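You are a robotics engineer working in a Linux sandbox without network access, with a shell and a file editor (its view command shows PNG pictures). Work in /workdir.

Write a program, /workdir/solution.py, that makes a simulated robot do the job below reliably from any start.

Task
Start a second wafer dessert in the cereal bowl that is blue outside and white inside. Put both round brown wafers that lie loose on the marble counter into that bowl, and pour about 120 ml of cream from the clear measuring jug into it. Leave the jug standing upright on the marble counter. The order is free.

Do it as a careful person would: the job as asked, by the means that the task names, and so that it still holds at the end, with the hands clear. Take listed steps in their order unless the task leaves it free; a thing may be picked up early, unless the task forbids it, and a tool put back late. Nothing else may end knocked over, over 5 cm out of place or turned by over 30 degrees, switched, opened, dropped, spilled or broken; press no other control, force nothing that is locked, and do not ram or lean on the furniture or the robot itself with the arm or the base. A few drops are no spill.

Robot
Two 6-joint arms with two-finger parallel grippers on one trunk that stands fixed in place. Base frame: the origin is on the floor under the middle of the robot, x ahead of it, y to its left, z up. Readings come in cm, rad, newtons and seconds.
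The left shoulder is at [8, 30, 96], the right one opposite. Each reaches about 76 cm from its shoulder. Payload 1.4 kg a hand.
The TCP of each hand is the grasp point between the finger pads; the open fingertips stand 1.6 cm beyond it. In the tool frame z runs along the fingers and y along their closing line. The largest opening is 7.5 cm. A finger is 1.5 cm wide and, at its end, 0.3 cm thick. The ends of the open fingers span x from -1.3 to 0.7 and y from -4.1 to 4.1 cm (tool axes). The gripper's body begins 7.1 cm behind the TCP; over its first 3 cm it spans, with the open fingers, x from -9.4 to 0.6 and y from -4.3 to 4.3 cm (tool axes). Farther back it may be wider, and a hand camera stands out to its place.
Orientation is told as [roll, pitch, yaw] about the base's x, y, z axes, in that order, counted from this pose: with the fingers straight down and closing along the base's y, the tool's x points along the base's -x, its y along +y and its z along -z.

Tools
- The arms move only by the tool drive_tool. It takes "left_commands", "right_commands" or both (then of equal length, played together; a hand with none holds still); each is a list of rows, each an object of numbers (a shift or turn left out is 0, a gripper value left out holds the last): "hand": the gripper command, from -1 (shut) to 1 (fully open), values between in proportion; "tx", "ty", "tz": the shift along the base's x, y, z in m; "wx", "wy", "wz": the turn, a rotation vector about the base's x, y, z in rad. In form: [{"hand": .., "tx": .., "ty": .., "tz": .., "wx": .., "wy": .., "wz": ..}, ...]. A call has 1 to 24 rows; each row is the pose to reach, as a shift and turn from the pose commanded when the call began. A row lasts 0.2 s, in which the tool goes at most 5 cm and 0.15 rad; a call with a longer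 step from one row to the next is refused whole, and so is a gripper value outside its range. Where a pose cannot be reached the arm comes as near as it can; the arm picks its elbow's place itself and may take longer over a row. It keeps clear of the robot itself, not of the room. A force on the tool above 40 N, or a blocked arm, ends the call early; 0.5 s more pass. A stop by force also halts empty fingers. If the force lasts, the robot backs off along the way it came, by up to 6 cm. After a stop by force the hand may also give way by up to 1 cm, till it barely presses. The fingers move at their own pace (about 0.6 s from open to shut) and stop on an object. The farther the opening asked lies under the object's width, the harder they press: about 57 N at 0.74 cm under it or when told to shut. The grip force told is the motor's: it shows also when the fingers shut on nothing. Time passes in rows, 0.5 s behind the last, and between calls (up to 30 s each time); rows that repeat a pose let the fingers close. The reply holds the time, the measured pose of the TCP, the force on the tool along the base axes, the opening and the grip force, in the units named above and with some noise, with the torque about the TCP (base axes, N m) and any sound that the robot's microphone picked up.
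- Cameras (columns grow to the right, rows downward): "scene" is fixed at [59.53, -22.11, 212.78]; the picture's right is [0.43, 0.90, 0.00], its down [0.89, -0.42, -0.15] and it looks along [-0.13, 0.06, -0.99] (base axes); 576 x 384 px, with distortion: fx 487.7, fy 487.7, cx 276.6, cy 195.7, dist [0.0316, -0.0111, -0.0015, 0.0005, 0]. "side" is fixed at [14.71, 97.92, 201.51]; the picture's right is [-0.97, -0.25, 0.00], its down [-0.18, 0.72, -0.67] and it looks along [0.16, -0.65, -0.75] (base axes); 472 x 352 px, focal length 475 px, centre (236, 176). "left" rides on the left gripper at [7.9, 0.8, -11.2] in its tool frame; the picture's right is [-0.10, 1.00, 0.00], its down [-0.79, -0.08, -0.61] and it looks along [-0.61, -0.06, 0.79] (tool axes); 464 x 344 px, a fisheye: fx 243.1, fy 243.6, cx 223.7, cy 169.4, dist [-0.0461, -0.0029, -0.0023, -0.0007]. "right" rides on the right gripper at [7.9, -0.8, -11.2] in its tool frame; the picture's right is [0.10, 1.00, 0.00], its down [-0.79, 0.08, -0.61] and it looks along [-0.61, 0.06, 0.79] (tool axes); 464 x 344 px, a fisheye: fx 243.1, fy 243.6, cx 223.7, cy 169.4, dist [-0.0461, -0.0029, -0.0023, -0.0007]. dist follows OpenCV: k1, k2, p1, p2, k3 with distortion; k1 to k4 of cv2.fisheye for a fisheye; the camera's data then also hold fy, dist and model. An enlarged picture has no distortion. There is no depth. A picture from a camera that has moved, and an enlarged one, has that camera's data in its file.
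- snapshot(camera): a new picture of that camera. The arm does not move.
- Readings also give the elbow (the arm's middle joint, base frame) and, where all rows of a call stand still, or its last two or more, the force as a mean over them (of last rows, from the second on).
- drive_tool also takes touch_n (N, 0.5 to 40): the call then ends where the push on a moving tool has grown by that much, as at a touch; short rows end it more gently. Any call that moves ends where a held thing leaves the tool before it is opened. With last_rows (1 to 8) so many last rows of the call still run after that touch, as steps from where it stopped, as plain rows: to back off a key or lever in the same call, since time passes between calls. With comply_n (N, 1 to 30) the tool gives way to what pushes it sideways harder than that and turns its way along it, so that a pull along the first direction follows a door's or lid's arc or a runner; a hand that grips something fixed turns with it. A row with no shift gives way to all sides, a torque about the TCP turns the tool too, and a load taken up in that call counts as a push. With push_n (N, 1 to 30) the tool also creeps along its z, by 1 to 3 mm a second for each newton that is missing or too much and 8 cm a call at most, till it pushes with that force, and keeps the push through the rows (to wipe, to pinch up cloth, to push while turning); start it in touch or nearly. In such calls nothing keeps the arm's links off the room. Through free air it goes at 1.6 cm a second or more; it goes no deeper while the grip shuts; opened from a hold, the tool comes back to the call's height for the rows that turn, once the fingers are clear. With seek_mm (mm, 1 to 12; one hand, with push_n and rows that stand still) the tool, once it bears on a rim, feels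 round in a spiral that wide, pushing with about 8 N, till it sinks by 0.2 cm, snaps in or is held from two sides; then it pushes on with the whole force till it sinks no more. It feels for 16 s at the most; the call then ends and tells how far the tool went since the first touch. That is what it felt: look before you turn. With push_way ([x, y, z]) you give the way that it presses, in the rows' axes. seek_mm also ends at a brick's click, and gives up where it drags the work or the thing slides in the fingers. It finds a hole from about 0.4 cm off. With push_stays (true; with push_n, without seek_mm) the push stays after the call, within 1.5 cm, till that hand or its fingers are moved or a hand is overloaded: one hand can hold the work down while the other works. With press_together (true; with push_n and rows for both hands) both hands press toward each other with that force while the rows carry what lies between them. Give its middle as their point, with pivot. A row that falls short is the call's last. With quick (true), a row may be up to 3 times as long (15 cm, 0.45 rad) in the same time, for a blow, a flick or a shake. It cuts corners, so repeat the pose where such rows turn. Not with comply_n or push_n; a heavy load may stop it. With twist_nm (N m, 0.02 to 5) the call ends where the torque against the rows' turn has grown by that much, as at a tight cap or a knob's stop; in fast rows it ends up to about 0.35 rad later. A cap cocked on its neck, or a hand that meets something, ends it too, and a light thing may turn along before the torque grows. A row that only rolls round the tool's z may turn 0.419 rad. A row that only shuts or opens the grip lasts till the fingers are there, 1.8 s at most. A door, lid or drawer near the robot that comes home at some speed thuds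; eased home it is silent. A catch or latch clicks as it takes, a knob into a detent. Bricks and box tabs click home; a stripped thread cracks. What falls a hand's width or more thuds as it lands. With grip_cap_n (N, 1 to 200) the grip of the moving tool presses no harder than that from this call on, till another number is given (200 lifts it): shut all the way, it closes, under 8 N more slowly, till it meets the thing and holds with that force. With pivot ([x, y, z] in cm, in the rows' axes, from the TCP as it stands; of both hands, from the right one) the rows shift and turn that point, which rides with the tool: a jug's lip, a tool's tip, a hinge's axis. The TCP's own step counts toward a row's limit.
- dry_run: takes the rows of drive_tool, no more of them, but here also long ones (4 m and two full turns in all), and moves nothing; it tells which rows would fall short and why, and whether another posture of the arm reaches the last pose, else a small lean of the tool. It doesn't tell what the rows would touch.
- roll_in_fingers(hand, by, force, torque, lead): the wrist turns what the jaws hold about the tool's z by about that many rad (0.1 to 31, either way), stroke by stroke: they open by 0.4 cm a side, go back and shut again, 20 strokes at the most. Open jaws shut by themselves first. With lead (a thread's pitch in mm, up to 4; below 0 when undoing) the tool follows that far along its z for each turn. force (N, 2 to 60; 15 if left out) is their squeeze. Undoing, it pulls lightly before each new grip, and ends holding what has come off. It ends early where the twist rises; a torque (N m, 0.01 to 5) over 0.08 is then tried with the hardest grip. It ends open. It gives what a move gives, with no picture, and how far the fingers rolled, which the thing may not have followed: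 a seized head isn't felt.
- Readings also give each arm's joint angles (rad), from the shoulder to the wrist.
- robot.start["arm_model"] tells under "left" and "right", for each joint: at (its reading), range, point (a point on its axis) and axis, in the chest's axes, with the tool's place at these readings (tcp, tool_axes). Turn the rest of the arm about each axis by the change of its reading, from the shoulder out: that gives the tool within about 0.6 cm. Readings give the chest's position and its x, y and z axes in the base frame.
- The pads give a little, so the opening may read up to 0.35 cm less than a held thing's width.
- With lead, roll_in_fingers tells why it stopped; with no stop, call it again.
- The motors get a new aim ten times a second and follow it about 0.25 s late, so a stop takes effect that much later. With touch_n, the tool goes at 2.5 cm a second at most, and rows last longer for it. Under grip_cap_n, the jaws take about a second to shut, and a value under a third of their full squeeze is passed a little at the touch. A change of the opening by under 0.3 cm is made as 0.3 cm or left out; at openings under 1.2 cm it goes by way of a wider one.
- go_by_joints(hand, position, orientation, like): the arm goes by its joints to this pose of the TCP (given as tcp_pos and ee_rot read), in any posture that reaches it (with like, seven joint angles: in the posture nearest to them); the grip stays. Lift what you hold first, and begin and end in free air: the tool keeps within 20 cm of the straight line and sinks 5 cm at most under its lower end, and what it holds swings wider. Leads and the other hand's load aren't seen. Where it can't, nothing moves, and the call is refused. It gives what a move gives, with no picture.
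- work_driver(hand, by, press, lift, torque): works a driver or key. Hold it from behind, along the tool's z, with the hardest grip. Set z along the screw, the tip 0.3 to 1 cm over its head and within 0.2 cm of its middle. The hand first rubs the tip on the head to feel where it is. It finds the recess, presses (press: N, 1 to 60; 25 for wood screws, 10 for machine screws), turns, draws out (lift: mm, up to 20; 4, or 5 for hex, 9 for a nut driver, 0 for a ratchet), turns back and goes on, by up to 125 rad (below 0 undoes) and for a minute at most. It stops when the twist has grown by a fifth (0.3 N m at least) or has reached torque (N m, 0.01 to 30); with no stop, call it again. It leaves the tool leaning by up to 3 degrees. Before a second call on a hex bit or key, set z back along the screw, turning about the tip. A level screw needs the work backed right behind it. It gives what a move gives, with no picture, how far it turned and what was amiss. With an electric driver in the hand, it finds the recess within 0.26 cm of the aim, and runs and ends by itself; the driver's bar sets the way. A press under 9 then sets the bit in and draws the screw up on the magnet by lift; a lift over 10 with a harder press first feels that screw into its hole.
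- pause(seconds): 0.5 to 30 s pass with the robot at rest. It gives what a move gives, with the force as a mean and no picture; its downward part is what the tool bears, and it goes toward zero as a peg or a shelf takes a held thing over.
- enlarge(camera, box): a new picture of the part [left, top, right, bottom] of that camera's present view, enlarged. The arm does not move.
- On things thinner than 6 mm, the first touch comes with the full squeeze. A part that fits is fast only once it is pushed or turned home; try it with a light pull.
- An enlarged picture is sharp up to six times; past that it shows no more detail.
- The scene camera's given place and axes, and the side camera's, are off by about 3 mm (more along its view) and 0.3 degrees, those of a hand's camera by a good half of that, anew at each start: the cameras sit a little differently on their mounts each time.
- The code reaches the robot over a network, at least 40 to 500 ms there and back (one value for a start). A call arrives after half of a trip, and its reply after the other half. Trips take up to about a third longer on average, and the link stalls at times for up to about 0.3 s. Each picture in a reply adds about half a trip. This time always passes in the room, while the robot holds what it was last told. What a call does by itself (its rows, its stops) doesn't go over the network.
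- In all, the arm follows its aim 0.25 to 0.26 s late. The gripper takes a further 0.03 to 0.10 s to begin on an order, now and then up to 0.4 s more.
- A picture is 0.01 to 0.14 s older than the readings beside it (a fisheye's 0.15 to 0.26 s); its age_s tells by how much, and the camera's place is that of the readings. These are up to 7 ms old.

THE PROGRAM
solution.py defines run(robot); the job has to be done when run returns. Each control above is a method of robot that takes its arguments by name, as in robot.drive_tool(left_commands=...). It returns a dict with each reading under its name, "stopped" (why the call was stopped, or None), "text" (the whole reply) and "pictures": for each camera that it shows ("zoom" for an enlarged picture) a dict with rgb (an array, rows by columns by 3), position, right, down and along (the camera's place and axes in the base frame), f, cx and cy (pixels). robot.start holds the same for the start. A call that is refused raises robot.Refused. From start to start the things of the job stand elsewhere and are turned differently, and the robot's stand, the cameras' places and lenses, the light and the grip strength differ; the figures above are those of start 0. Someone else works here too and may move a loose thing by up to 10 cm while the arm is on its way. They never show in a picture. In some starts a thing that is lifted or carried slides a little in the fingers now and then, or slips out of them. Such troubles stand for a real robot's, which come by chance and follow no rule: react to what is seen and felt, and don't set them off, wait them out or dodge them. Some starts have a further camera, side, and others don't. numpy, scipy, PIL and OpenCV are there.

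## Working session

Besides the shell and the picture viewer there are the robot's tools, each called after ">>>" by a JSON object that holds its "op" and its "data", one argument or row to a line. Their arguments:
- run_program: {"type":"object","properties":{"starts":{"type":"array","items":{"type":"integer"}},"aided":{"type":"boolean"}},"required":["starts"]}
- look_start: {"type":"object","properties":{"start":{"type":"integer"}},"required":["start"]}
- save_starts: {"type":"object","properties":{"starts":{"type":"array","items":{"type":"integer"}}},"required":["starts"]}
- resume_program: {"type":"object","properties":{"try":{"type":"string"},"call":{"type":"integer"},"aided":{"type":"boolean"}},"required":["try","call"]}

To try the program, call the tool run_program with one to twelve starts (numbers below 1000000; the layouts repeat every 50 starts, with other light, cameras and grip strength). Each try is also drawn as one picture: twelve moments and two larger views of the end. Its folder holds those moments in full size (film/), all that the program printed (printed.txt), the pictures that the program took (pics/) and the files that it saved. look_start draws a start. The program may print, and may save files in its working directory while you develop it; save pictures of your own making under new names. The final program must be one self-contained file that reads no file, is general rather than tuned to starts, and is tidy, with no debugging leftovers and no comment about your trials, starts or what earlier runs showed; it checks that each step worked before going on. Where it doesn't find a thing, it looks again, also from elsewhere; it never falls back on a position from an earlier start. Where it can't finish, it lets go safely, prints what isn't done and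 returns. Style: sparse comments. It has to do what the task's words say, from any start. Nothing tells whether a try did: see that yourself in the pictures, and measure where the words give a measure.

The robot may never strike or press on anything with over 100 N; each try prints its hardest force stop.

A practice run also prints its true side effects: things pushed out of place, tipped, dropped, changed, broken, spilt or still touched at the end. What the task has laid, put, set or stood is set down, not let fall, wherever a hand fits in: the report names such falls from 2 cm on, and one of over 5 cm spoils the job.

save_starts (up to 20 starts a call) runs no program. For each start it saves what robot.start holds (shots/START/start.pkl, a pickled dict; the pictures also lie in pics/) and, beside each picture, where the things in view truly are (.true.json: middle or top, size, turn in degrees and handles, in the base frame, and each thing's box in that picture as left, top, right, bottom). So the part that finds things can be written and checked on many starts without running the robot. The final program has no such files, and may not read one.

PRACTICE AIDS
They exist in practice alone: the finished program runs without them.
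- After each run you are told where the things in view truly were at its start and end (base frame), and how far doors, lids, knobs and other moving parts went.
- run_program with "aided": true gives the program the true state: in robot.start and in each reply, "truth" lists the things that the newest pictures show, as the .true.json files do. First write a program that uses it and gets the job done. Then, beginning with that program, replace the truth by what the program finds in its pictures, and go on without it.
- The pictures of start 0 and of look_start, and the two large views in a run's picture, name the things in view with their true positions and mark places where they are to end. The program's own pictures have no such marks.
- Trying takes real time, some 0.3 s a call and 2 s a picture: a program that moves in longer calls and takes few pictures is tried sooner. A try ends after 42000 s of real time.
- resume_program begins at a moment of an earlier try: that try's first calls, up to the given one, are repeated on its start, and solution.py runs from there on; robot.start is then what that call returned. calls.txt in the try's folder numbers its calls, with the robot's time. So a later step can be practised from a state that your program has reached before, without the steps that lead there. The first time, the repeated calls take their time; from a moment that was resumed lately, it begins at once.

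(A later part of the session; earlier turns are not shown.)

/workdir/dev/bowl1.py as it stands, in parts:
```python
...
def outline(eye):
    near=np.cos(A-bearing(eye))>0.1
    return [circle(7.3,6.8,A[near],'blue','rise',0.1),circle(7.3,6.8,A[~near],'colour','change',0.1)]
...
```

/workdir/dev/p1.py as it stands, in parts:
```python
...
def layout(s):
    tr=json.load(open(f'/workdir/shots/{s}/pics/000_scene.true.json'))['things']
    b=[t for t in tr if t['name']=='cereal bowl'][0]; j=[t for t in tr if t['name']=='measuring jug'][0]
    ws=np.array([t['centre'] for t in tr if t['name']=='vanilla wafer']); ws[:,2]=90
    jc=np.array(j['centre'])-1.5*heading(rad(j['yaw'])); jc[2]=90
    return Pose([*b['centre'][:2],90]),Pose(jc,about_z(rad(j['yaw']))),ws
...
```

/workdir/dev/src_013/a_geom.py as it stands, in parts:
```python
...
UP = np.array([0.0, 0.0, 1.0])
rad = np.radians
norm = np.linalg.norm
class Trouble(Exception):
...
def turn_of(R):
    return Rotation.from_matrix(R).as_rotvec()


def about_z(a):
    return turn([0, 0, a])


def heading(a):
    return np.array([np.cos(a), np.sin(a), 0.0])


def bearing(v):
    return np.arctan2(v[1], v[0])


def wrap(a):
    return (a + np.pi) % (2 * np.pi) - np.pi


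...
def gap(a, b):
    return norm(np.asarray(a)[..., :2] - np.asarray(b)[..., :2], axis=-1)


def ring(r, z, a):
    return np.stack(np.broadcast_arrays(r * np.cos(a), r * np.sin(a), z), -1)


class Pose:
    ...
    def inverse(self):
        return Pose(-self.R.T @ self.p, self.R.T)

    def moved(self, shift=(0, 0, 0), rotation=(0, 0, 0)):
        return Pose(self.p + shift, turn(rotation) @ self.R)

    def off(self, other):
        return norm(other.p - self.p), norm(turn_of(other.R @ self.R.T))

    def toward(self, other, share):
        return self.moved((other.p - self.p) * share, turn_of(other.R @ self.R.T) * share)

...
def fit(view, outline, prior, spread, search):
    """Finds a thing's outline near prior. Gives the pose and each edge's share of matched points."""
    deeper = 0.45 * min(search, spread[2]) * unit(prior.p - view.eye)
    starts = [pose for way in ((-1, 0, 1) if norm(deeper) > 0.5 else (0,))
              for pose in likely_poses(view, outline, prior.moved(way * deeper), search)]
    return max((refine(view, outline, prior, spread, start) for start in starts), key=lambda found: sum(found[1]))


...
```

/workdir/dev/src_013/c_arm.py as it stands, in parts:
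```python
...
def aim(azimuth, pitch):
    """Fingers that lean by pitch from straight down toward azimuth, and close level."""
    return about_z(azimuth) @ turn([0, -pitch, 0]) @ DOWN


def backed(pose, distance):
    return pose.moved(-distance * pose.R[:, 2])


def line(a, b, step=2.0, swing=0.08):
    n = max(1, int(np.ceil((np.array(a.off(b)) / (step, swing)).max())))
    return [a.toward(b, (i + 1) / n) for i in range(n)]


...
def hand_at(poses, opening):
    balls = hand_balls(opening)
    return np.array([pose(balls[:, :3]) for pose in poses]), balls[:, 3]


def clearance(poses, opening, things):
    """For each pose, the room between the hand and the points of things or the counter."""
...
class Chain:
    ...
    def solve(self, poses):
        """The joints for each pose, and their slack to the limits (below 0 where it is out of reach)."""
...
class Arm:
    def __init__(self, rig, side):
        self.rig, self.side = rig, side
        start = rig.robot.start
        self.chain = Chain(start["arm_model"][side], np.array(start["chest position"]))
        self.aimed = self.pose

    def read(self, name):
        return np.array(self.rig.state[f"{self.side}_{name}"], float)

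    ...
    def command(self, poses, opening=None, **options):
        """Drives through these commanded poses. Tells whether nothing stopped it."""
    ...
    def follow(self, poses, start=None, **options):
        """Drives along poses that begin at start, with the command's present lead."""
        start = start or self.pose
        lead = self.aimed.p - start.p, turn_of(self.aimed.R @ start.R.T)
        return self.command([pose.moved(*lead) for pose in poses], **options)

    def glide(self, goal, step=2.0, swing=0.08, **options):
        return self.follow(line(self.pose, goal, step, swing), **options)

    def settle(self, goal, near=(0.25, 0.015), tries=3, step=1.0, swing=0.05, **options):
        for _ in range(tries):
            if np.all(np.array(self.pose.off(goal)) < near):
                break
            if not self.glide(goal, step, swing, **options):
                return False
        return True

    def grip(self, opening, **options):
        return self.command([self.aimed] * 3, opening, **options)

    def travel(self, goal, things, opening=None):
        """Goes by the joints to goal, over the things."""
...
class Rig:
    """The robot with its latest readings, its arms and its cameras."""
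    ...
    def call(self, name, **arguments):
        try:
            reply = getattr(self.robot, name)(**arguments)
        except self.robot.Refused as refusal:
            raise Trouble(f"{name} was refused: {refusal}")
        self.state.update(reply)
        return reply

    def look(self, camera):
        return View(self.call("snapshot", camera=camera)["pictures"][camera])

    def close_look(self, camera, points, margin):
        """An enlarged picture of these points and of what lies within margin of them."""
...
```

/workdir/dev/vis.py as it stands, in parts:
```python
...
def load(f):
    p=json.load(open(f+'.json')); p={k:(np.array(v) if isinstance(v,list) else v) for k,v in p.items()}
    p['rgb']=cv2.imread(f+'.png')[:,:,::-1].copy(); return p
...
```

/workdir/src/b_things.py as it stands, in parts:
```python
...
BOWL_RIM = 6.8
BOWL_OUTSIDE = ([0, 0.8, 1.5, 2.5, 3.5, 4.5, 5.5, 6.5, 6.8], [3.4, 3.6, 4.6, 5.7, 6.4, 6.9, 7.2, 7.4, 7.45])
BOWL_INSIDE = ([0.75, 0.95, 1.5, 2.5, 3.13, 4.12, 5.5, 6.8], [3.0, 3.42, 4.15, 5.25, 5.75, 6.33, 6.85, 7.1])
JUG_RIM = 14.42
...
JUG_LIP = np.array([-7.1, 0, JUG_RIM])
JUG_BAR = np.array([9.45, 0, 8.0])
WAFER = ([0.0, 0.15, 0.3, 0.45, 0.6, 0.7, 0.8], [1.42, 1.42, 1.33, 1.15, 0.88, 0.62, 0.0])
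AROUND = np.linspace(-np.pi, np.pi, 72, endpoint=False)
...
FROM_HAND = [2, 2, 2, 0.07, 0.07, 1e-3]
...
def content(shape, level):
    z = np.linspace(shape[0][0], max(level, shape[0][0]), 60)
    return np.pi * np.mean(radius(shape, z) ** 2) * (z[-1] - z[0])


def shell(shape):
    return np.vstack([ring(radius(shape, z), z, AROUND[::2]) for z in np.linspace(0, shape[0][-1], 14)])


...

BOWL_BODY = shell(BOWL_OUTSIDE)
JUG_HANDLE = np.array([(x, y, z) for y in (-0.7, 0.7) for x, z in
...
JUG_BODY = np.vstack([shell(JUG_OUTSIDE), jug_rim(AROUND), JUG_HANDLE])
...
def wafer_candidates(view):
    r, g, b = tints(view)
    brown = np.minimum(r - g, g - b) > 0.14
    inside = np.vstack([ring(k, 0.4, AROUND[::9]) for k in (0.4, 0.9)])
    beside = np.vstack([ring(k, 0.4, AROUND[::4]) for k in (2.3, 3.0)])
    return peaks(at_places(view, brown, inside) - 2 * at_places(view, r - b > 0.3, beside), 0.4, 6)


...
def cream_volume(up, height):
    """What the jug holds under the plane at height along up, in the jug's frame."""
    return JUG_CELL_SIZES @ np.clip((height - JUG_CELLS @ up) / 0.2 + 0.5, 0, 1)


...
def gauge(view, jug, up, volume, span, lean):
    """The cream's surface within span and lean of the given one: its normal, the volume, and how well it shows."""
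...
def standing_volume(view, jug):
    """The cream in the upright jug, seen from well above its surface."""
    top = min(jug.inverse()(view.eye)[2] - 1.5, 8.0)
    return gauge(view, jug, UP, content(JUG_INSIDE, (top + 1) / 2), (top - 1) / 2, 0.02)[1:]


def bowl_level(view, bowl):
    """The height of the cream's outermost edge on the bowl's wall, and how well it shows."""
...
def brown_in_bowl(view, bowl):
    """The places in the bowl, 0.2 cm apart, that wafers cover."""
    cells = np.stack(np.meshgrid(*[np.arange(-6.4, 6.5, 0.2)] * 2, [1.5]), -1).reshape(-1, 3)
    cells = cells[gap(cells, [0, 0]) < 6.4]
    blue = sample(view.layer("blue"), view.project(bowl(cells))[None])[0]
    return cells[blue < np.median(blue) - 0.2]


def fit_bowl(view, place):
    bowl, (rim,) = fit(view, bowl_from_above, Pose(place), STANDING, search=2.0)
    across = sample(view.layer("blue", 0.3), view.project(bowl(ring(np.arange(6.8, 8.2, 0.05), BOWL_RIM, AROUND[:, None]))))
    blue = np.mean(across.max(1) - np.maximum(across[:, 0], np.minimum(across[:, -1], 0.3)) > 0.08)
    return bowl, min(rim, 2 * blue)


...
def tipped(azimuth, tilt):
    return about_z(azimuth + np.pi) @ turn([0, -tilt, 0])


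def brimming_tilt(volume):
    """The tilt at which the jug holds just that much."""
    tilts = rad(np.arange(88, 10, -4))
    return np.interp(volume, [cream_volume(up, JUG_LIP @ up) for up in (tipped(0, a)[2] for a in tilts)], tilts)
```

```bash
cd /workdir; cp -r src dev/src_014; rm src/d_job.py
cat > src/d_scene.py <<'EOF'


def apart(points, others):
    return cKDTree(others).query(points)[0].min()


class Scene:
    """Where the things stand, and the hands' ways among them."""

    def __init__(self, rig):
        self.rig, self.arms = rig, list(rig.arms.values())
        self.bowl = self.jug = None
        self.wafers, self.brown = [], np.zeros((0, 3))

    def things(self):
        bodies = ((self.bowl, BOWL_BODY), (self.jug, JUG_BODY))
        return np.vstack([np.zeros((0, 3))] + [pose(body) for pose, body in bodies if pose])

    def merits(self, arm, paths, opening, things=None):
        """How well each path suits the arm, by its slack in the joints and its room."""
        poses = [pose for path in paths for pose in path]
        slack = arm.chain.solve(poses)[1].reshape(len(paths), -1).min(1)
        room = clearance(poses, opening, self.things() if things is None else things).reshape(len(paths), -1).min(1)
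        return np.where((slack > 0.06) & (room > 0.3), 6 * np.minimum(slack, 0.35) + 1.5 * np.minimum(room, 2.0), -np.inf)

    def park(self, arm):
        goal = Pose([26, 42 * arm.sign, 110], aim(0.3 * arm.sign, rad(30)))
        if arm.pose.off(goal)[0] > 5:
            arm.travel(goal, self.things())

    def cameras(self):
        """The scene camera, then others, each brought to where it overlooks the counter."""
        yield from (name for name in ("scene", "side") if name in self.rig.seen)
        for arm in self.arms:
            arm.travel(Pose([40, 14 * arm.sign, 116], aim(0, rad(12))), self.things(), 7.5)
            yield arm.side
            self.park(arm)

    def locate(self, camera, view, candidates, measure):
        for place in candidates(view):
            close = self.rig.close_look(camera, place + 8 * UP, 11)
            pose, share = measure(close, place)
            note("locate", camera, measure.__name__, pose.p, np.degrees(pose.yaw), share)
            if share > 0.4:
                return pose, close
        return None, None

    def find_bowl(self, camera="scene", view=None):
        bowl, close = self.locate(camera, view or self.rig.look(camera), bowl_candidates, fit_bowl)
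        if bowl:
            self.bowl, self.brown = Pose(bowl.p), brown_in_bowl(close, Pose(bowl.p))
        return bool(bowl)

    @property
    def wafers_in_bowl(self):
        return len(self.brown) * 0.2 ** 2 / (np.pi * WAFER[1][0] ** 2)

    def survey(self, wafers_due):
        """Finds the bowl, the jug and, if any are due, loose wafers."""
        has_bowl, jug, self.wafers = False, None, []
        for camera in self.cameras():
            view = self.rig.look(camera)
            has_bowl = has_bowl or self.find_bowl(camera, view)
            jug = jug or self.locate(camera, view, jug_candidates, fit_jug)[0]
            self.jug = jug or self.jug
            self.wafers = self.wafers or list(wafer_candidates(view))
            if has_bowl and jug:
                self.wafers = [place for place in self.wafers if gap(place, self.bowl.p) > 6.5]
                if self.wafers or not wafers_due or self.wafers_in_bowl > 1.6:
                    break
        for arm in self.arms:
            self.park(arm)
        note("survey", self.wafers, self.wafers_in_bowl)
        if not (has_bowl and jug):
            raise Trouble("the upright jug isn't found" if has_bowl else "the bowl isn't found")

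    def sight(self, arm, outline, expected, spread, search):
        """A thing's pose among the arm's own readings, each edge's share that shows, and the hand camera's view."""
        eye = (arm.pose * self.rig.mounts[arm.side]).p
        points = np.vstack([edge.points for edge in outline(expected.inverse()(eye))])
        view = self.rig.close_look(arm.side, expected(points), search + 0.5)
        pose, shares = fit(view, outline, expected, spread, search)
        note("sight", outline.__name__, pose.p, pose.p - expected.p, np.degrees(turn_of(pose.R @ expected.R.T)), np.array(shares))
        return pose, shares, view
EOF
cat > src/e_wafer.py <<'EOF'


FINGERTIP = np.array([0.6, 0, 1.6])
WAFER_OPENING = 4.8
RELEASE_OPENING = 3.8
WAFER_GRIP = 5


def pinch(point, azimuth, pitch):
    """The hand with the lowest corners of its fingertips at point's two sides."""
    R = aim(azimuth, pitch)
    return Pose(point - R @ FINGERTIP + 0.1 * heading(azimuth), R)


def above(hand, height):
    back = backed(hand, 0.7 * height)
    return back.moved((height + hand.p[2] - back.p[2]) * UP)


def over_rim(hand):
    back = backed(hand, 4.0)
    return back.moved((BOWL_RIM + 3.2 - back.p[2]) * UP)


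class WaferMove:
    """Lays one wafer into the bowl."""

    def __init__(self, scene, place):
        self.scene, self.wafer = scene, Pose(place)
        options = [(azimuth, pitch) for azimuth in rad(np.arange(-90, 91, 10)) for pitch in rad(np.r_[10:46:5, 48, 51])]
        paths = [[above(pinch(place, *option), height) for height in (0, 3, 6)] for option in options]
        plans = []
        for arm in scene.arms:
            merits = scene.merits(arm, paths, WAFER_OPENING) - [4 * abs(pitch - 0.3) for _, pitch in options]
            azimuth, pitch = options[merits.argmax()]
            if merits.max() > -np.inf:
                merit, release = self.plan_release(arm, pitch)
                plans.append((merits.max() + merit, arm, azimuth, pitch, release))
        note("plan", [(p[0], p[1].side, *np.degrees(p[2:4])) for p in plans])
        if all(plan[0] == -np.inf for plan in plans):
            raise Trouble("no hand can take the wafer to the bowl")
        _, self.arm, self.azimuth, self.pitch, self.release = max(plans, key=lambda plan: plan[0])
        self.hand = pinch(np.zeros(3), self.azimuth, self.pitch)

    def plan_release(self, arm, held_pitch):
        """The merit and the pose, in the bowl's frame, of the best way to lay the wafer on a free spot."""
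        hands, costs = [], []
        for azimuth in rad(np.arange(-90, 91, 15)):
            for ahead, aside in ((-1.6, 0), (1.0, -1.5), (1.0, 1.5), (2.4, 0)):
                spot = about_z(azimuth) @ [ahead, aside, BOWL_INSIDE[0][0]]
                taken = np.sum(gap(self.scene.brown, spot) < 1.4) > 10
                for pitch in rad(np.arange(20, 71, 5)):
                    for drop in (0.4, 0.9, 1.4, 2.0, 3.0):
                        drop = max(drop, 0.8 * taken + 0.3, 1.4 * abs(np.sin(pitch - held_pitch)) + 0.2)
                        hands.append(pinch(spot + drop * UP, azimuth, pitch))
                        costs.append(1.5 * drop + 2 * (drop > 1.5) + taken)
        paths = [[self.scene.bowl * hand, self.scene.bowl * over_rim(hand)] for hand in hands]
        merits = self.scene.merits(arm, paths, RELEASE_OPENING) - costs
        return merits.max(), hands[merits.argmax()]

    def held(self):
        return 1.9 < self.arm.width < 3.3

    def sight(self, expected, spread, search):
        self.wafer, shares, _ = self.scene.sight(self.arm, wafer_outline, expected, spread, search)
        if np.mean(shares) < 0.4:
            raise Trouble("the wafer isn't where it was seen")

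    def pick(self):
        arm, hand = self.arm, self.hand
        arm.travel(self.wafer * above(hand, 6), self.scene.things(), WAFER_OPENING)
        for height, near, search in ((6, 0.8, 3.0), (2, 0.25, 1.0)):
            arm.settle(self.wafer * above(hand, height), near)
            self.sight(self.wafer, FROM_HAND, search)
        for _ in range(3):
            arm.settle((self.wafer * hand).moved(UP), 0.2)
            arm.glide((self.wafer * hand).moved(-0.7 * UP), 0.4)
            # The fingertips now rest on the counter, which fixes the wafer's height.
            self.sight(self.wafer.moved((arm.pose(FINGERTIP) - self.wafer.p)[2] * UP), [2, 2, 0.01, 0.03, 0.03, 1e-3], 0.8)
            miss = (self.wafer * hand).p - arm.pose.p
            note("miss", miss @ heading(self.azimuth), miss @ heading(self.azimuth + np.pi / 2))
            if abs(miss @ heading(self.azimuth)) < 0.25 and norm(miss) < 0.6:
                break
        arm.grip(0, grip_cap_n=WAFER_GRIP)
        note("shut", arm.width, arm.read("finger_force"))
        arm.glide(above(self.wafer * hand, 3), 0.7)
        if not self.held():
            raise Trouble("the wafer isn't held")

    def reach_bowl(self):
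        """Brings the wafer over the bowl. Gives the bowl as the hand sees it, or None."""
        bowl = self.scene.bowl
        self.arm.travel(bowl * over_rim(self.release), self.scene.things())
        for search in (3.5, 1.0):
            bowl, shares, _ = self.scene.sight(self.arm, bowl_from_aside, bowl, FROM_HAND, search)
            if np.mean(shares) < 0.55 or gap(bowl.p, self.scene.bowl.p) > 4:
                return None
            if search > 1:
                self.arm.settle(bowl * over_rim(self.release), 0.4)
        return bowl

    def lay(self):
        arm = self.arm
        for _ in range(3):
            bowl = self.reach_bowl()
            if bowl:
                break
            arm.travel(self.wafer * above(self.hand, 10), self.scene.things())
            self.scene.find_bowl()
            merit, self.release = self.plan_release(arm, self.pitch)
            if merit == -np.inf:
                break
        if not bowl:
            raise Trouble("the bowl isn't where the hand can reach into it")
        goal = bowl * self.release
        arm.settle(goal.moved(1.8 * UP), 0.3, tries=2)
        arm.settle(goal, 0.3, tries=2, step=0.5)
        note("low", arm.pose.p - goal.p, arm.width, self.release(FINGERTIP), np.degrees(np.arccos(-goal.R[2, 2])))
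        if not self.held():
            raise Trouble("the wafer has slipped out")
        arm.grip(RELEASE_OPENING)
        lifted = arm.pose.moved(2 * UP)
        arm.follow(line(arm.pose, lifted, 1.0) + line(lifted, bowl * over_rim(self.release)))

    def lay_back(self):
        self.arm.travel(self.wafer * above(self.hand, 3), self.scene.things())
        self.arm.settle(self.wafer * self.hand, 0.4, step=0.5)

    def run(self):
        try:
            self.pick()
            self.lay()
        except Trouble:
            if self.held():
                self.lay_back()
            self.arm.grip(WAFER_OPENING)
            self.arm.glide(above(self.arm.pose, 5))
            raise
EOF
cat > src/f_jug.py <<'EOF'


RIM_OPENING = 4.5
RIM_GRIP = 25
BAR_OPENING = 4.0
CARRY_HEIGHT = 3.5
JUG_LOWER = JUG_BODY[(JUG_BODY[:, 2] < 11) & (JUG_BODY[:, 0] < 6)]


def by_handle(pitch):
    """The hand in the jug's frame, with the handle's bar between its fingers."""
    return backed(Pose(JUG_BAR + [0, 0, 0.6], aim(np.pi / 2, pitch)), -1.0)


def before_handle(hand):
    return backed(hand, 8.5).moved(1.5 * UP)


def by_rim(a, way, pitch):
    """The hand in the jug's frame, with the wall between its fingers."""
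    return Pose(ring(5.8, JUG_RIM - 1.2, a), aim(a + way * np.pi / 2, pitch))


def pouring(bowl, azimuth, tilt):
    """The jug's pose at this tilt, low and clear of the counter and of the bowl."""
    short = np.interp(tilt, rad([0, 32]), [9.5, 2.8])
    past_rim = BOWL_RIM + 0.4 + (7.45 - short + 0.85 / np.cos(tilt)) / np.tan(tilt + 0.066)
    past_counter = CARRY_HEIGHT + JUG_RIM * np.cos(tilt) - 2.1 * np.sin(tilt)
    R = tipped(azimuth, tilt)
    return Pose(bowl - short * heading(azimuth) + max(past_rim, past_counter, BOWL_RIM + 2.8) * UP - R @ JUG_LIP, R)


def round_bowl(bowl, a, b):
    """Upright poses from a to b that keep their distance from the bowl."""
    swing, by = wrap(bearing(b.p - bowl) - bearing(a.p - bowl)), wrap(b.yaw - a.yaw)
    poses = []
    for share in np.linspace(0, 1, 2 + int(max(norm(b.p - a.p) / 1.5, abs(by) / 0.06))):
        p = bowl + heading(bearing(a.p - bowl) + swing * share) * (gap(a.p, bowl) * (1 - share) + gap(b.p, bowl) * share)
        poses.append(Pose([*p[:2], a.p[2] + (b.p[2] - a.p[2]) * share], about_z(a.yaw + by * share)))
    return poses


def plan_pour(scene):
    """The arm, grasp and spout azimuth for the pour, and how the jug has to stand for that grasp."""
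    bowl, plans = scene.bowl(BOWL_BODY), []
    room = min(2, apart(scene.jug(JUG_BODY), bowl) - 0.1)
    azimuths = rad(np.arange(20, 116, 5))
    stands = [scene.jug.moved([0, shift, 0], rad(by) * UP) for shift in (0, 4, 8, -4) for by in range(-180, 180, 10)]
    stands = [jug for jug in stands if np.sin(jug.yaw) < 0.3 and apart(jug(JUG_BODY), bowl) > room]
    effort = np.array([1.5 * (shift + by > 0.01) + 0.15 * shift + 0.4 * by for shift, by in map(scene.jug.off, stands)])
    for arm in scene.arms:
        for pitch in rad([62, 70, 77]):
            hand = by_handle(pitch)
            paths = [[pouring(scene.bowl.p, azimuth, rad(tilt)) * hand for tilt in (0, 25, 45, 60, 78)] for azimuth in azimuths]
            pours = scene.merits(arm, paths, 1.0, bowl) - 0.5 * np.abs(azimuths - rad(85))
            paths = [[jug * hand, jug * backed(hand, 5), jug * before_handle(hand), (jug * hand).moved(4 * UP)] for jug in stands]
            picks = scene.merits(arm, paths, BAR_OPENING, bowl) - effort
            plans.append((pours.max() + picks.max() - pitch, arm, hand, azimuths[pours.argmax()], stands[picks.argmax()]))
    note("pour plans", [(p[0], p[1].side, np.degrees(p[3]), np.degrees(p[4].yaw), p[4].p[1] - scene.jug.p[1]) for p in plans])
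    merit, *plan = max(plans, key=lambda plan: plan[0])
    if merit == -np.inf:
        raise Trouble("no hand can pour from the jug into the bowl")
    return plan


def plan_swivel(scene, goal):
    """The arm, its pinch on the jug's rim, and the jug's poses while it is turned toward goal."""
    bowl, short, plans = scene.bowl(BOWL_BODY), wrap(goal.yaw - scene.jug.yaw), []
    room = min(1.5, apart(scene.jug(JUG_BODY), bowl) - 0.1)
    hands = [by_rim(rad(side * a), way, rad(pitch)) for a in range(45, 136, 15) for side in (1, -1)
             for way in (1, -1) for pitch in range(15, 61, 9)]
    for by in (short, short - np.copysign(2 * np.pi, short)):
        shares = np.linspace(0, 1, 2 + int(abs(by) / rad(15)))
        jugs = [scene.jug.moved((goal.p - scene.jug.p) * share, UP * by * share) for share in shares]
        if min(apart(jug(JUG_BODY), bowl) for jug in jugs) < room:
            continue
        paths = [[jug * hand, jug * backed(hand, 8)] for hand in hands for jug in jugs]
        # Other things stand on the counter's far side, so the hand keeps to the near one.
        depth = hand_at([path[0] for path in paths], RIM_OPENING)[0][..., 0].max(1) - scene.jug.p[0]
        for arm in scene.arms:
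            merits = scene.merits(arm, paths, RIM_OPENING, bowl) - np.where(depth > 10, np.inf, 0.1 * np.maximum(depth - 4, 0))
            merits = np.minimum.accumulate(merits.reshape(len(hands), -1), axis=1)
            merits = (merits + 5 * shares - abs(by) + 1.5 * (shares == 1))[:, 1:]
            i, j = np.unravel_index(merits.argmax(), merits.shape)
            plans.append((merits[i, j], arm, hands[i], jugs[:j + 2]))
    note("strokes", [(p[0], p[1].side, p[2].p, np.degrees(np.arccos(-p[2].R[2, 2])), np.degrees(p[3][-1].yaw)) for p in plans])
    if all(plan[0] == -np.inf for plan in plans):
        raise Trouble("the jug can't be turned")
    return max(plans, key=lambda plan: plan[0])[1:]


def swivel(scene, goal):
    """Turns the jug on the counter by its rim, so that its handle can be taken."""
    arm, hand, jugs = plan_swivel(scene, goal)
    jug = scene.jug
    arm.travel(jug * backed(hand, 8), scene.things(), RIM_OPENING)
    for back, near, search in ((8, 0.8, 3.0), (4.5, 0.4, 1.0)):
        arm.settle(jug * backed(hand, back), near)
        jug, shares, _ = scene.sight(arm, jug_top, jug, FROM_HAND, search)
        if np.mean(shares) < 0.4:
            raise Trouble("the jug isn't where it was seen")
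    try:
        for back in (3.2, 1.5, 0):
            arm.settle(jug * backed(hand, back), 0.4, tries=2)
        slack = arm.lead
        arm.grip(0, grip_cap_n=RIM_GRIP)
        note("rim", arm.width, arm.read("finger_force"))
        held = scene.jug.inverse() * arm.pose
        way = [pose for a, b in zip(jugs, jugs[1:]) for pose in line(a * held, b * held, 0.7, 0.07)]
        for i in range(0, len(way), 6):
            if not 0.15 < arm.width < 1.5 or not arm.follow(way[i:i + 6]):
                raise Trouble("the jug's rim isn't held")
            note("stroke", arm.pose.p - way[i:i + 6][-1].p, np.degrees(turn_of(arm.pose.R @ way[i:i + 6][-1].R.T)), arm.width, arm.lead)
            scene.jug = arm.pose * held.inverse()
        arm.command(line(arm.aimed, arm.pose.moved(*slack), 0.5, 0.04))
    finally:
        arm.grip(RIM_OPENING)
        arm.glide(backed(arm.pose, 7), 1.5)
EOF
cat > src/g_pour.py <<'EOF'


PORTION = 120
LOAD_SAG = np.array([0, -0.06, 0])
ONSET = rad(3)


class Pour:
    """Takes the jug by its handle, pours from it and stands it back.

    The soft wrist leans more than it reads. That sag, about the jug's heading, is taken from the cream's surface.
    """

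    def __init__(self, scene, arm, hand, azimuth, poured):
        self.scene, self.rig, self.arm = scene, scene.rig, arm
        self.hand, self.azimuth, self.poured = hand, azimuth, poured
        self.grip, self.sag = hand.inverse(), np.zeros(3)
        self.stand = self.offset = self.slack = self.volume = None

    @staticmethod
    def frame(jug):
        return about_z(bearing(jug.R[:, 1]) - np.pi / 2)

    @property
    def jug(self):
        tool = self.arm.pose
        return tool.moved(rotation=self.frame(tool * self.grip) @ self.sag) * self.grip

    @property
    def bowl(self):
        return self.scene.bowl.p + self.offset

    def tool(self, jug):
        return (jug * self.grip.inverse()).moved(rotation=-self.frame(jug) @ self.sag)

    def level(self, up, gain=1.0):
        """Corrects the sag by the true upward way in the jug's frame."""
        self.sag = self.sag + gain * np.cross(self.jug.R @ up, UP) @ self.frame(self.jug)

    def held(self):
        return 0.6 < self.arm.width < 1.5

    def go(self, jugs, swing=0.04):
        for i in range(0, len(jugs), 4):
            stops = [self.arm.pose] + [self.tool(jug) for jug in jugs[i:i + 4]]
            free = self.arm.follow([pose for a, b in zip(stops, stops[1:]) for pose in line(a, b, 1.0, swing)])
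            note("go", self.arm.pose.p - stops[-1].p, np.degrees(turn_of(self.arm.pose.R @ stops[-1].R.T)), self.arm.width, self.arm.lead)
            if not self.held():
                raise Trouble("the jug has slipped out")
            if not free:
                raise Trouble("the jug was stopped on its way")

    def sight(self, expected, search):
        jug, shares, view = self.scene.sight(self.arm, jug_from_aside, expected, [2, 2, 2, 0.07, 0.07, 0.04], search)
        if np.mean(shares[:3]) < 0.4:
            raise Trouble("the jug isn't where it was seen")
        return jug, view

    def take(self):
        arm, hand, jug = self.arm, self.hand, self.scene.jug
        arm.settle(jug * before_handle(hand), 0.9)
        jug, view = self.sight(jug, 3.0)
        self.volume, sure = standing_volume(view, jug)
        note("U0", self.volume, sure)
        arm.settle(jug * backed(hand, 5.5), 0.3)
        jug, view = self.sight(jug, 1.0)
        note("U0b", standing_volume(view, jug))
        for back, near in ((4.4, 0.3), (3.0, 0.5), (1.5, 0.5), (0, 0.4)):
            arm.settle(jug * backed(hand, back), near, tries=2, step=0.7)
            note("approach", back, jug.inverse()(arm.pose.p) - backed(hand, back).p)
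        jug, _ = self.sight(jug, 1.5)
        arm.settle(jug * hand, 0.5, tries=2, step=0.5)
        self.grip = arm.pose.inverse() * jug
        self.level(UP)
        self.stand, self.slack = self.jug, (arm.lead, self.sag)
        self.offset = self.stand.p - self.scene.jug.p
        arm.grip(0, grip_cap_n=200)
        note("bar", arm.width, arm.read("finger_force"), "offset", self.offset, "sag", np.degrees(self.sag))
        if not self.held() or not self.check_grip():
            raise Trouble("the jug's handle isn't held")

    def check_grip(self):
        """Measures how the jug sits in the fingers. Gives the view, or None if the jug doesn't show well."""
        jug = self.arm.pose * self.grip
        view = self.rig.close_look(self.arm.side, jug(JUG_LOWER), 1)
        for search in (0.8, 2.5):
            found, shares = fit(view, jug_in_hand, jug, [1, 1, 1, 0.06, 0.06, 0.06], search)
            note("grip", (found.inverse() * self.arm.pose).p, np.degrees(turn_of(found.R.T @ jug.R)), np.array(shares))
            if np.mean(shares[:3]) > 0.5:
                self.grip = self.arm.pose.inverse() * found
                return view

    def lift(self):
        self.sag = self.sag + LOAD_SAG
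        goal = self.stand.moved(CARRY_HEIGHT * UP)
        for _ in range(8):
            self.go([self.jug.toward(goal, 0.8)])
            if self.jug.p[2] > goal.p[2] - 1.0:
                return self.check_grip()
        raise Trouble("the jug doesn't come off the counter")

    def read_jug(self, volume, span, lean):
        """What the tilted jug holds, by the hand camera."""
        view = self.check_grip()
        if not view:
            return np.nan
        up, volume, sure = gauge(view, self.arm.pose * self.grip, self.jug.R[2], volume, span, lean)
        note("J", np.degrees(self.jug.lean), np.degrees(np.arccos(up[2])), np.degrees(up[1]), volume, sure)
        if sure < 0.08:
            return np.nan
        self.level(up, 1.0 if lean > 0.05 else 0.3)
        return volume

    def read_bowl(self):
        """What the bowl holds, by the scene camera."""
        view = self.rig.close_look("scene", self.scene.bowl.p + 4 * UP, 8.5)
        bowl, share = fit_bowl(view, self.scene.bowl.p)
        if share < 0.3 or gap(bowl.p, self.scene.bowl.p) > 2:
            raise Trouble("the bowl has moved")
        self.scene.bowl = Pose(bowl.p)
        level, sure = bowl_level(view, bowl)
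        note("B", level, sure, share, bowl.p)
        return content(BOWL_INSIDE, level + 0.14) if level > 1.05 else 0.0

    def tilt_by(self, step):
        tilt = self.jug.lean
        if step > rad(2):
            return self.go([pouring(self.bowl, self.azimuth, tilt + share * step) for share in np.linspace(0, 1, 5)[1:]])
        now, then = (self.tool(pouring(self.bowl, self.azimuth, a)) for a in (tilt, tilt + step))
        start = self.arm.pose.toward(now, 0.7)
        if not self.arm.follow(line(start, then, 0.3, 0.012), start) or not self.held():
            raise Trouble("the jug was stopped or has slipped out")

    def meter(self):
        """Tilts the jug by ever smaller steps till the portion is in the bowl."""
        before, dry, history = self.poured, [], []
        onset = brimming_tilt(self.volume) + ONSET
        limit = brimming_tilt(self.volume + before - PORTION) + ONSET + rad(5)
        self.read_bowl()
        self.go([pouring(self.bowl, self.azimuth, tilt) for tilt in np.linspace(0, rad(32), 13)[1:]])
        left = self.read_jug(self.volume, 0.8, 0.1)
        while self.jug.lean < limit:
            lack = PORTION - self.poured
            self.tilt_by(max(0.6 * (onset - rad(2) - self.jug.lean), rad(np.interp(lack, [30, 90], [0.3, 1.1]))))
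            left = self.read_jug(self.volume - 15 + before - self.poured, 0.6, 0.03)
            in_bowl = self.read_bowl()
            if self.jug.lean < onset - rad(3):
                dry.append(left)
            up = tipped(0, self.jug.lean - ONSET)[2]
            by_tilt = before + max(0, self.volume - cream_volume(up, JUG_LIP @ up))
            by_jug = before + np.nanmedian(dry or [self.volume - 20]) - left
            agreed = np.nanmedian([in_bowl, by_jug, by_tilt])
            self.poured = float(np.clip(in_bowl, agreed - 15, agreed + 15))
            history.append((self.rig.state["clock"], self.poured))
            rate = np.clip(np.polyfit(*np.transpose(history[-4:]), 1)[0], 0, 15) if len(history) > 2 else 0
            note("P", np.degrees(self.jug.lean), "B", in_bowl, "J", by_jug, "T", by_tilt, "=", self.poured, "rate", rate, "lip", self.jug(JUG_LIP) - self.bowl, "sag", np.degrees(self.sag))
            if self.poured + 2.0 * rate > PORTION:
                break
        self.cut_off()
        for _ in range(4):
            self.read_bowl()
            self.read_jug(self.volume - 15 + before - self.poured, 0.6, 0.03)
            self.rig.call("pause", seconds=1.0)
        self.poured = PORTION

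    def cut_off(self):
        tilt = self.jug.lean
        self.go([pouring(self.bowl, self.azimuth, tilt - rad(by)) for by in (4, 8, 12)], swing=0.075)

    def put_back(self):
        self.go([pouring(self.bowl, self.azimuth, tilt) for tilt in np.arange(0, self.jug.lean - 0.05, 0.06)[::-1]], 0.06)
        self.check_grip()
        way = round_bowl(self.bowl, self.jug.moved((self.stand.p[2] + CARRY_HEIGHT - self.jug.p[2]) * UP), self.stand.moved(CARRY_HEIGHT * UP))
        self.go(way)
        self.check_grip()
        place = way[-1].moved(-CARRY_HEIGHT * UP)
        self.go([place.moved(1.5 * UP)])
        lead, self.sag = self.slack
        goal = self.tool(place)
        self.arm.command(line(self.arm.aimed, goal.moved(*lead), 0.5, 0.02))
        note("down", self.arm.pose.p - goal.p, np.degrees(turn_of(self.arm.pose.R @ goal.R.T)))
        if self.arm.pose.p[2] > goal.p[2] + 0.3:
            self.arm.glide(goal, 0.4, 0.02)
            note("down", self.arm.pose.p - goal.p, np.degrees(turn_of(self.arm.pose.R @ goal.R.T)))

    def run(self):
        arm = self.arm
        arm.travel(self.scene.jug * before_handle(self.hand), self.scene.things(), BAR_OPENING)
        try:
            self.take()
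            self.lift()
            self.go(round_bowl(self.bowl, self.stand.moved(CARRY_HEIGHT * UP), pouring(self.bowl, self.azimuth, 0)))
            self.check_grip()
            self.meter()
        finally:
            if self.stand and self.held():
                self.put_back()
            jug = arm.pose * self.grip
            arm.grip(BAR_OPENING)
            arm.follow(line(arm.pose, backed(arm.pose, 5), 1.0) + line(backed(arm.pose, 5), before_handle(arm.pose), 1.5))
        jug, view = self.sight(jug, 2.0)
        note("U1", standing_volume(view, jug), "POURED", self.volume - standing_volume(view, jug)[0])
EOF
cat > src/h_job.py <<'EOF'


class Job:
    def __init__(self, robot):
        self.scene = Scene(Rig(robot))
        self.laid, self.poured = 0, 0.0
        self.wafer_tries, self.pour_tries = 8, 9

    def raise_hands(self):
        for arm in self.scene.arms:
            clear = arm.pose.moved([-3, 0, 0])
            arm.follow(line(arm.pose, clear) + line(clear, clear.moved(max(0, 104 - clear.p[2]) * UP), 3.5))

    def step(self):
        """Does the next thing that is due. Tells whether there was one."""
        scene = self.scene
        for arm in scene.arms:
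            scene.park(arm)
        scene.survey(wafers_due=self.laid < 2 and self.wafer_tries > 0)
        if scene.wafers and self.wafer_tries > 0 and (self.laid < 2 or scene.wafers_in_bowl < 1.6):
            self.wafer_tries -= 1
            WaferMove(scene, scene.wafers[self.wafer_tries % len(scene.wafers) - 1]).run()
            self.laid += 1
        elif self.poured < PORTION - 15 and self.pour_tries > 0:
            self.wafer_tries, self.pour_tries = 0, self.pour_tries - 1
            arm, hand, azimuth, stand = plan_pour(scene)
            if max(stand.off(scene.jug)) > 0.01:
                swivel(scene, stand)
            else:
                pour = Pour(scene, arm, hand, azimuth, self.poured)
                try:
                    pour.run()
                finally:
                    self.poured = pour.poured
        else:
            return False
        return True

    def work(self):
        self.raise_hands()
        for _ in range(20):
            try:
                if not self.step():
                    break
            except Trouble as trouble:
                print(f"Trying again, as {trouble}.")
        note("FINAL", bowl_level(self.scene.rig.close_look("scene", self.scene.bowl.p + 4 * UP, 8.5), self.scene.bowl))


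def run(robot):
    Job(robot).work()
EOF
python3 - <<'EOF'
import re
p='/workdir/src/c_arm.py'; s=open(p).read()
s=s.replace("""        self.rig, self.side = rig, side
""","""        self.rig, self.side, self.sign = rig, side, 1 if side == "left" else -1
""")
s=s.replace("""    def settle(self, goal, near=(0.25, 0.015), tries=3, step=1.0, swing=0.05, **options):
        for _ in range(tries):
            if np.all(np.array(self.pose.off(goal)) < near):
                break
            if not self.glide(goal, step, swing, **options):
                return False
        return True
""","""    def settle(self, goal, near, tries=3, step=1.0):
        for _ in range(tries):
            if np.all(np.array(self.pose.off(goal)) < (near, 0.03)):
                break
            if not self.glide(goal, step, 0.05):
                raise Trouble(f"the {self.side} hand was stopped")
""")
open(p,'w').write(s)
p='/workdir/src/b_things.py'; s=open(p).read()
s=s.replace("BOWL_BODY = shell(BOWL_OUTSIDE)","BOWL_BODY = np.vstack([shell(BOWL_OUTSIDE), shell(BOWL_INSIDE)])")
open(p,'w').write(s)
EOF
cat > dev/p3.py <<'EOF'
from p1 import *
for f in sorted(glob.glob('/workdir/src/[d-h]_*.py')): exec(compile(open(f).read(),f,'exec'))
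def note(*a): pass
class R0:
    def __init__(s,n): s.start=pickle.load(open(f'/workdir/shots/{n}/start.pkl','rb'))
def plan(s,bowl,jug,ws):
    j=Scene(Rig(R0(s))); j.bowl,j.jug=bowl,jug; t0=time.time(); o=f'{s} y{np.degrees(j.jug.yaw):.0f}: '
    try:
        for w in ws:
            m=WaferMove(j,w); h=m.release; sp=h(FINGERTIP); j.brown=np.vstack([j.brown]+[sp+ring(r,0,AROUND[::3]) for r in (.3,.6,.9,1.1,1.3)])
            o+=f'{m.arm.side[0]} az{np.degrees(m.azimuth):.0f} p{np.degrees(m.pitch):.0f}->{np.degrees(np.arccos(-h.R[2,2])):.0f} {sp[0]:.0f},{sp[1]:.0f} h{sp[2]-.75:.1f}; '
        for _ in range(5):
            arm,hand,az,st=plan_pour(j)
            if max(st.off(j.jug))<.01: o+=f'POUR {arm.side[0]} p{np.degrees(np.arccos(-hand.R[2,2])):.0f} b{np.degrees(az):.0f}'; break
            a,h,js=plan_swivel(j,st); o+=f'[{a.side[0]} p{np.degrees(np.arccos(-h.R[2,2])):.0f} {np.degrees(js[-1].yaw):.0f}/{np.degrees(st.yaw):.0f} dy{js[-1].p[1]-j.jug.p[1]:.0f}] '; j.jug=js[-1]
    except Trouble as e: o+='!!! '+str(e)
    print(o,f'{time.time()-t0:.0f}s',flush=True)
if __name__=='__main__':
  for s in map(int,sys.argv[1:]) if sys.argv[1:] else range(40): plan(s,*layout(s))
EOF
sh dev/build.sh; cd dev; (python3 p3.py $(seq 0 19) > o1.txt 2>&1 &  python3 p3.py $(seq 20 39) > o2.txt 2>&1; wait); cat o1.txt o2.txt
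```

```text
1348 solution.py
0 y6: l az-10 p20->50 1,-2 h0.9; r az30 p20->50 2,1 h0.9; [r p51 -34/-34 dy0] POUR r p62 b90 6s
1 y-8: r az30 p35->50 2,1 h0.6; r az0 p20->35 -1,-0 h0.6; [r p42 -38/-38 dy0] POUR r p62 b85 6s
2 y-95: l az-50 p15->25 -1,1 h0.4; r az20 p15->30 -1,-1 h0.6; POUR r p62 b95 4s
3 y134: l az-20 p20->30 -1,1 h0.4; r az0 p20->50 2,1 h0.9; [r p42 164/164 dy0] POUR l p62 b60 5s
4 y159: l az-30 p25->50 2,-1 h0.8; l az-40 p30->50 2,-1 h1.1; [r p51 -171/-171 dy0] POUR l p70 b65 6s
5 y158: l az-50 p20->25 -1,0 h0.4; r az-20 p15->50 0,2 h1.0; [r p51 -152/-152 dy0] POUR r p62 b95 7s
6 y77: l az-10 p20->60 2,-1 h1.4; l az-50 p25->60 2,-1 h1.4; [r p60 120/177 dy0] [r p60 180/180 dy0] POUR l p70 b60 7s
7 y28: l az-10 p20->50 2,-1 h0.9; l az-50 p25->45 -1,1 h1.4; [r p60 113/-162 dy2] [r p60 -167/-167 dy4] POUR l p70 b65 8s
8 y-22: l az-20 p25->30 -1,1 h0.4; l az-70 p20->50 2,0 h0.9; [r p42 -42/-42 dy0] POUR r p62 b95 6s
9 y35: l az-20 p30->25 -1,0 h0.4; r az80 p25->50 2,0 h0.8; [r p51 -35/-35 dy0] POUR r p62 b100 5s
10 y17: l az-20 p25->30 -1,1 h0.4; l az-10 p20->50 2,0 h0.9; [l p60 -13/-13 dy0] POUR r p70 b90 5s
11 y148: l az-20 p20->50 1,-2 h0.9; r az10 p25->50 2,1 h0.8; [r p51 -142/-142 dy0] POUR r p62 b90 6s
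12 y89: l az-30 p15->50 2,0 h1.0; r az10 p20->50 1,2 h0.9; [r p60 179/-151 dy0] [r p51 -151/-151 dy0] POUR r p62 b90 8s
13 y-104: l az-40 p20->30 -1,1 h0.4; r az20 p15->50 2,0 h1.0; POUR r p62 b90 5s
14 y-176: l az-10 p51->55 2,-1 h0.4; l az-60 p35->55 2,-1 h1.1; [r p51 -166/-166 dy8] POUR l p70 b60 6s
15 y-179: l az-50 p20->50 2,-1 h0.9; r az-10 p20->50 2,1 h0.9; [r p51 -149/-149 dy0] POUR r p62 b85 7s
16 y47: l az-20 p35->65 2,-1 h3.0; r az10 p25->65 2,1 h3.0; [r p60 -43/-43 dy0] POUR r p77 b85 6s
17 y146: l az-40 p25->50 1,-2 h0.8; r az10 p20->50 2,1 h0.9; [r p60 -144/-144 dy0] POUR r p62 b90 7s
18 y-55: l az-20 p25->50 2,-1 h0.8; l az0 p30->50 2,-1 h1.1; [r p51 -69/-155 dy0] [r p60 -134/-159 dy0] POUR l p77 b75 8s
19 y-174: l az-40 p20->50 2,0 h0.9; r az0 p20->50 1,2 h0.9; POUR l p62 b55 5s
20 y-81: l az-30 p20->50 1,-2 h0.9; r az10 p20->50 2,1 h0.9; POUR r p62 b90 3s
21 y-143: l az-20 p20->30 -1,1 h0.4; l az10 p25->50 1,-2 h0.8; POUR r p62 b95 4s
22 y-124: l az-20 p20->50 2,-1 h0.9; r az-30 p15->25 -1,-0 h0.4; POUR r p62 b85 4s
23 y134: l az-10 p20->30 -1,1 h0.4; r az10 p20->50 2,0 h0.9; [r p51 -136/-136 dy0] POUR r p62 b90 5s
24 y-9: l az-20 p15->50 1,-2 h1.0; r az0 p20->50 2,1 h0.9; [r p51 -29/-29 dy0] POUR r p62 b90 6s
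25 y39: l az-40 p20->50 2,0 h0.9; r az-10 p15->25 -1,-1 h0.4; [r p60 -41/-41 dy0] POUR r p62 b90 7s
26 y-102: l az-40 p25->50 1,-2 h0.8; r az20 p15->30 -1,-1 h0.6; POUR r p62 b90 4s
27 y101: l az-40 p25->50 2,0 h0.8; r az0 p20->50 1,2 h0.9; [r p60 -149/-149 dy0] POUR r p62 b90 6s
28 y169: l az-40 p40->25 -1,0 h0.6; r az70 p25->50 2,0 h0.8; [r p51 -161/-161 dy0] POUR l p62 b75 6s
29 y173: l az-10 p45->60 2,-1 h1.4; l az-40 p30->60 2,-1 h1.4; [r p51 -127/-127 dy0] POUR r p77 b90 6s
30 y-71: l az-30 p20->50 1,-2 h0.9; r az0 p15->50 2,1 h1.0; POUR r p62 b85 4s
31 y-113: l az-10 p30->50 1,-2 h0.7; r az10 p20->50 2,1 h0.9; POUR r p62 b90 4s
32 y170: l az-30 p15->25 -1,0 h0.4; l az-60 p20->50 2,0 h0.9; POUR l p77 b85 4s
33 y82: l az-30 p35->25 -1,0 h0.4; r az0 p20->50 2,0 h0.9; [r p60 -11/-38 dy0] [r p51 -41/-41 dy0] POUR r p62 b100 7s
34 y138: l az-30 p25->30 -1,1 h0.4; r az10 p15->25 -1,-1 h0.4; [r p51 -152/-152 dy0] POUR r p62 b90 5s
35 y-118: l az-10 p20->30 -1,1 h0.4; r az20 p15->50 2,0 h1.0; POUR r p62 b90 3s
36 y179: l az-30 p20->25 -1,0 h0.4; r az50 p20->50 0,2 h0.9; [r p51 -151/-151 dy0] POUR r p62 b95 5s
37 y-23: l az-50 p20->50 1,-2 h0.9; r az0 p20->50 2,1 h0.9; [r p42 -43/-43 dy0] POUR r p62 b85 7s
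38 y82: l az-30 p25->50 1,-2 h0.8; r az10 p20->50 2,1 h0.9; [r p60 -25/-38 dy0] POUR r p70 b85 6s
39 y-25: l az-30 p25->55 2,-1 h0.9; r az30 p20->55 2,1 h1.0; [r p51 -45/-45 dy0] POUR r p70 b85 5s
```

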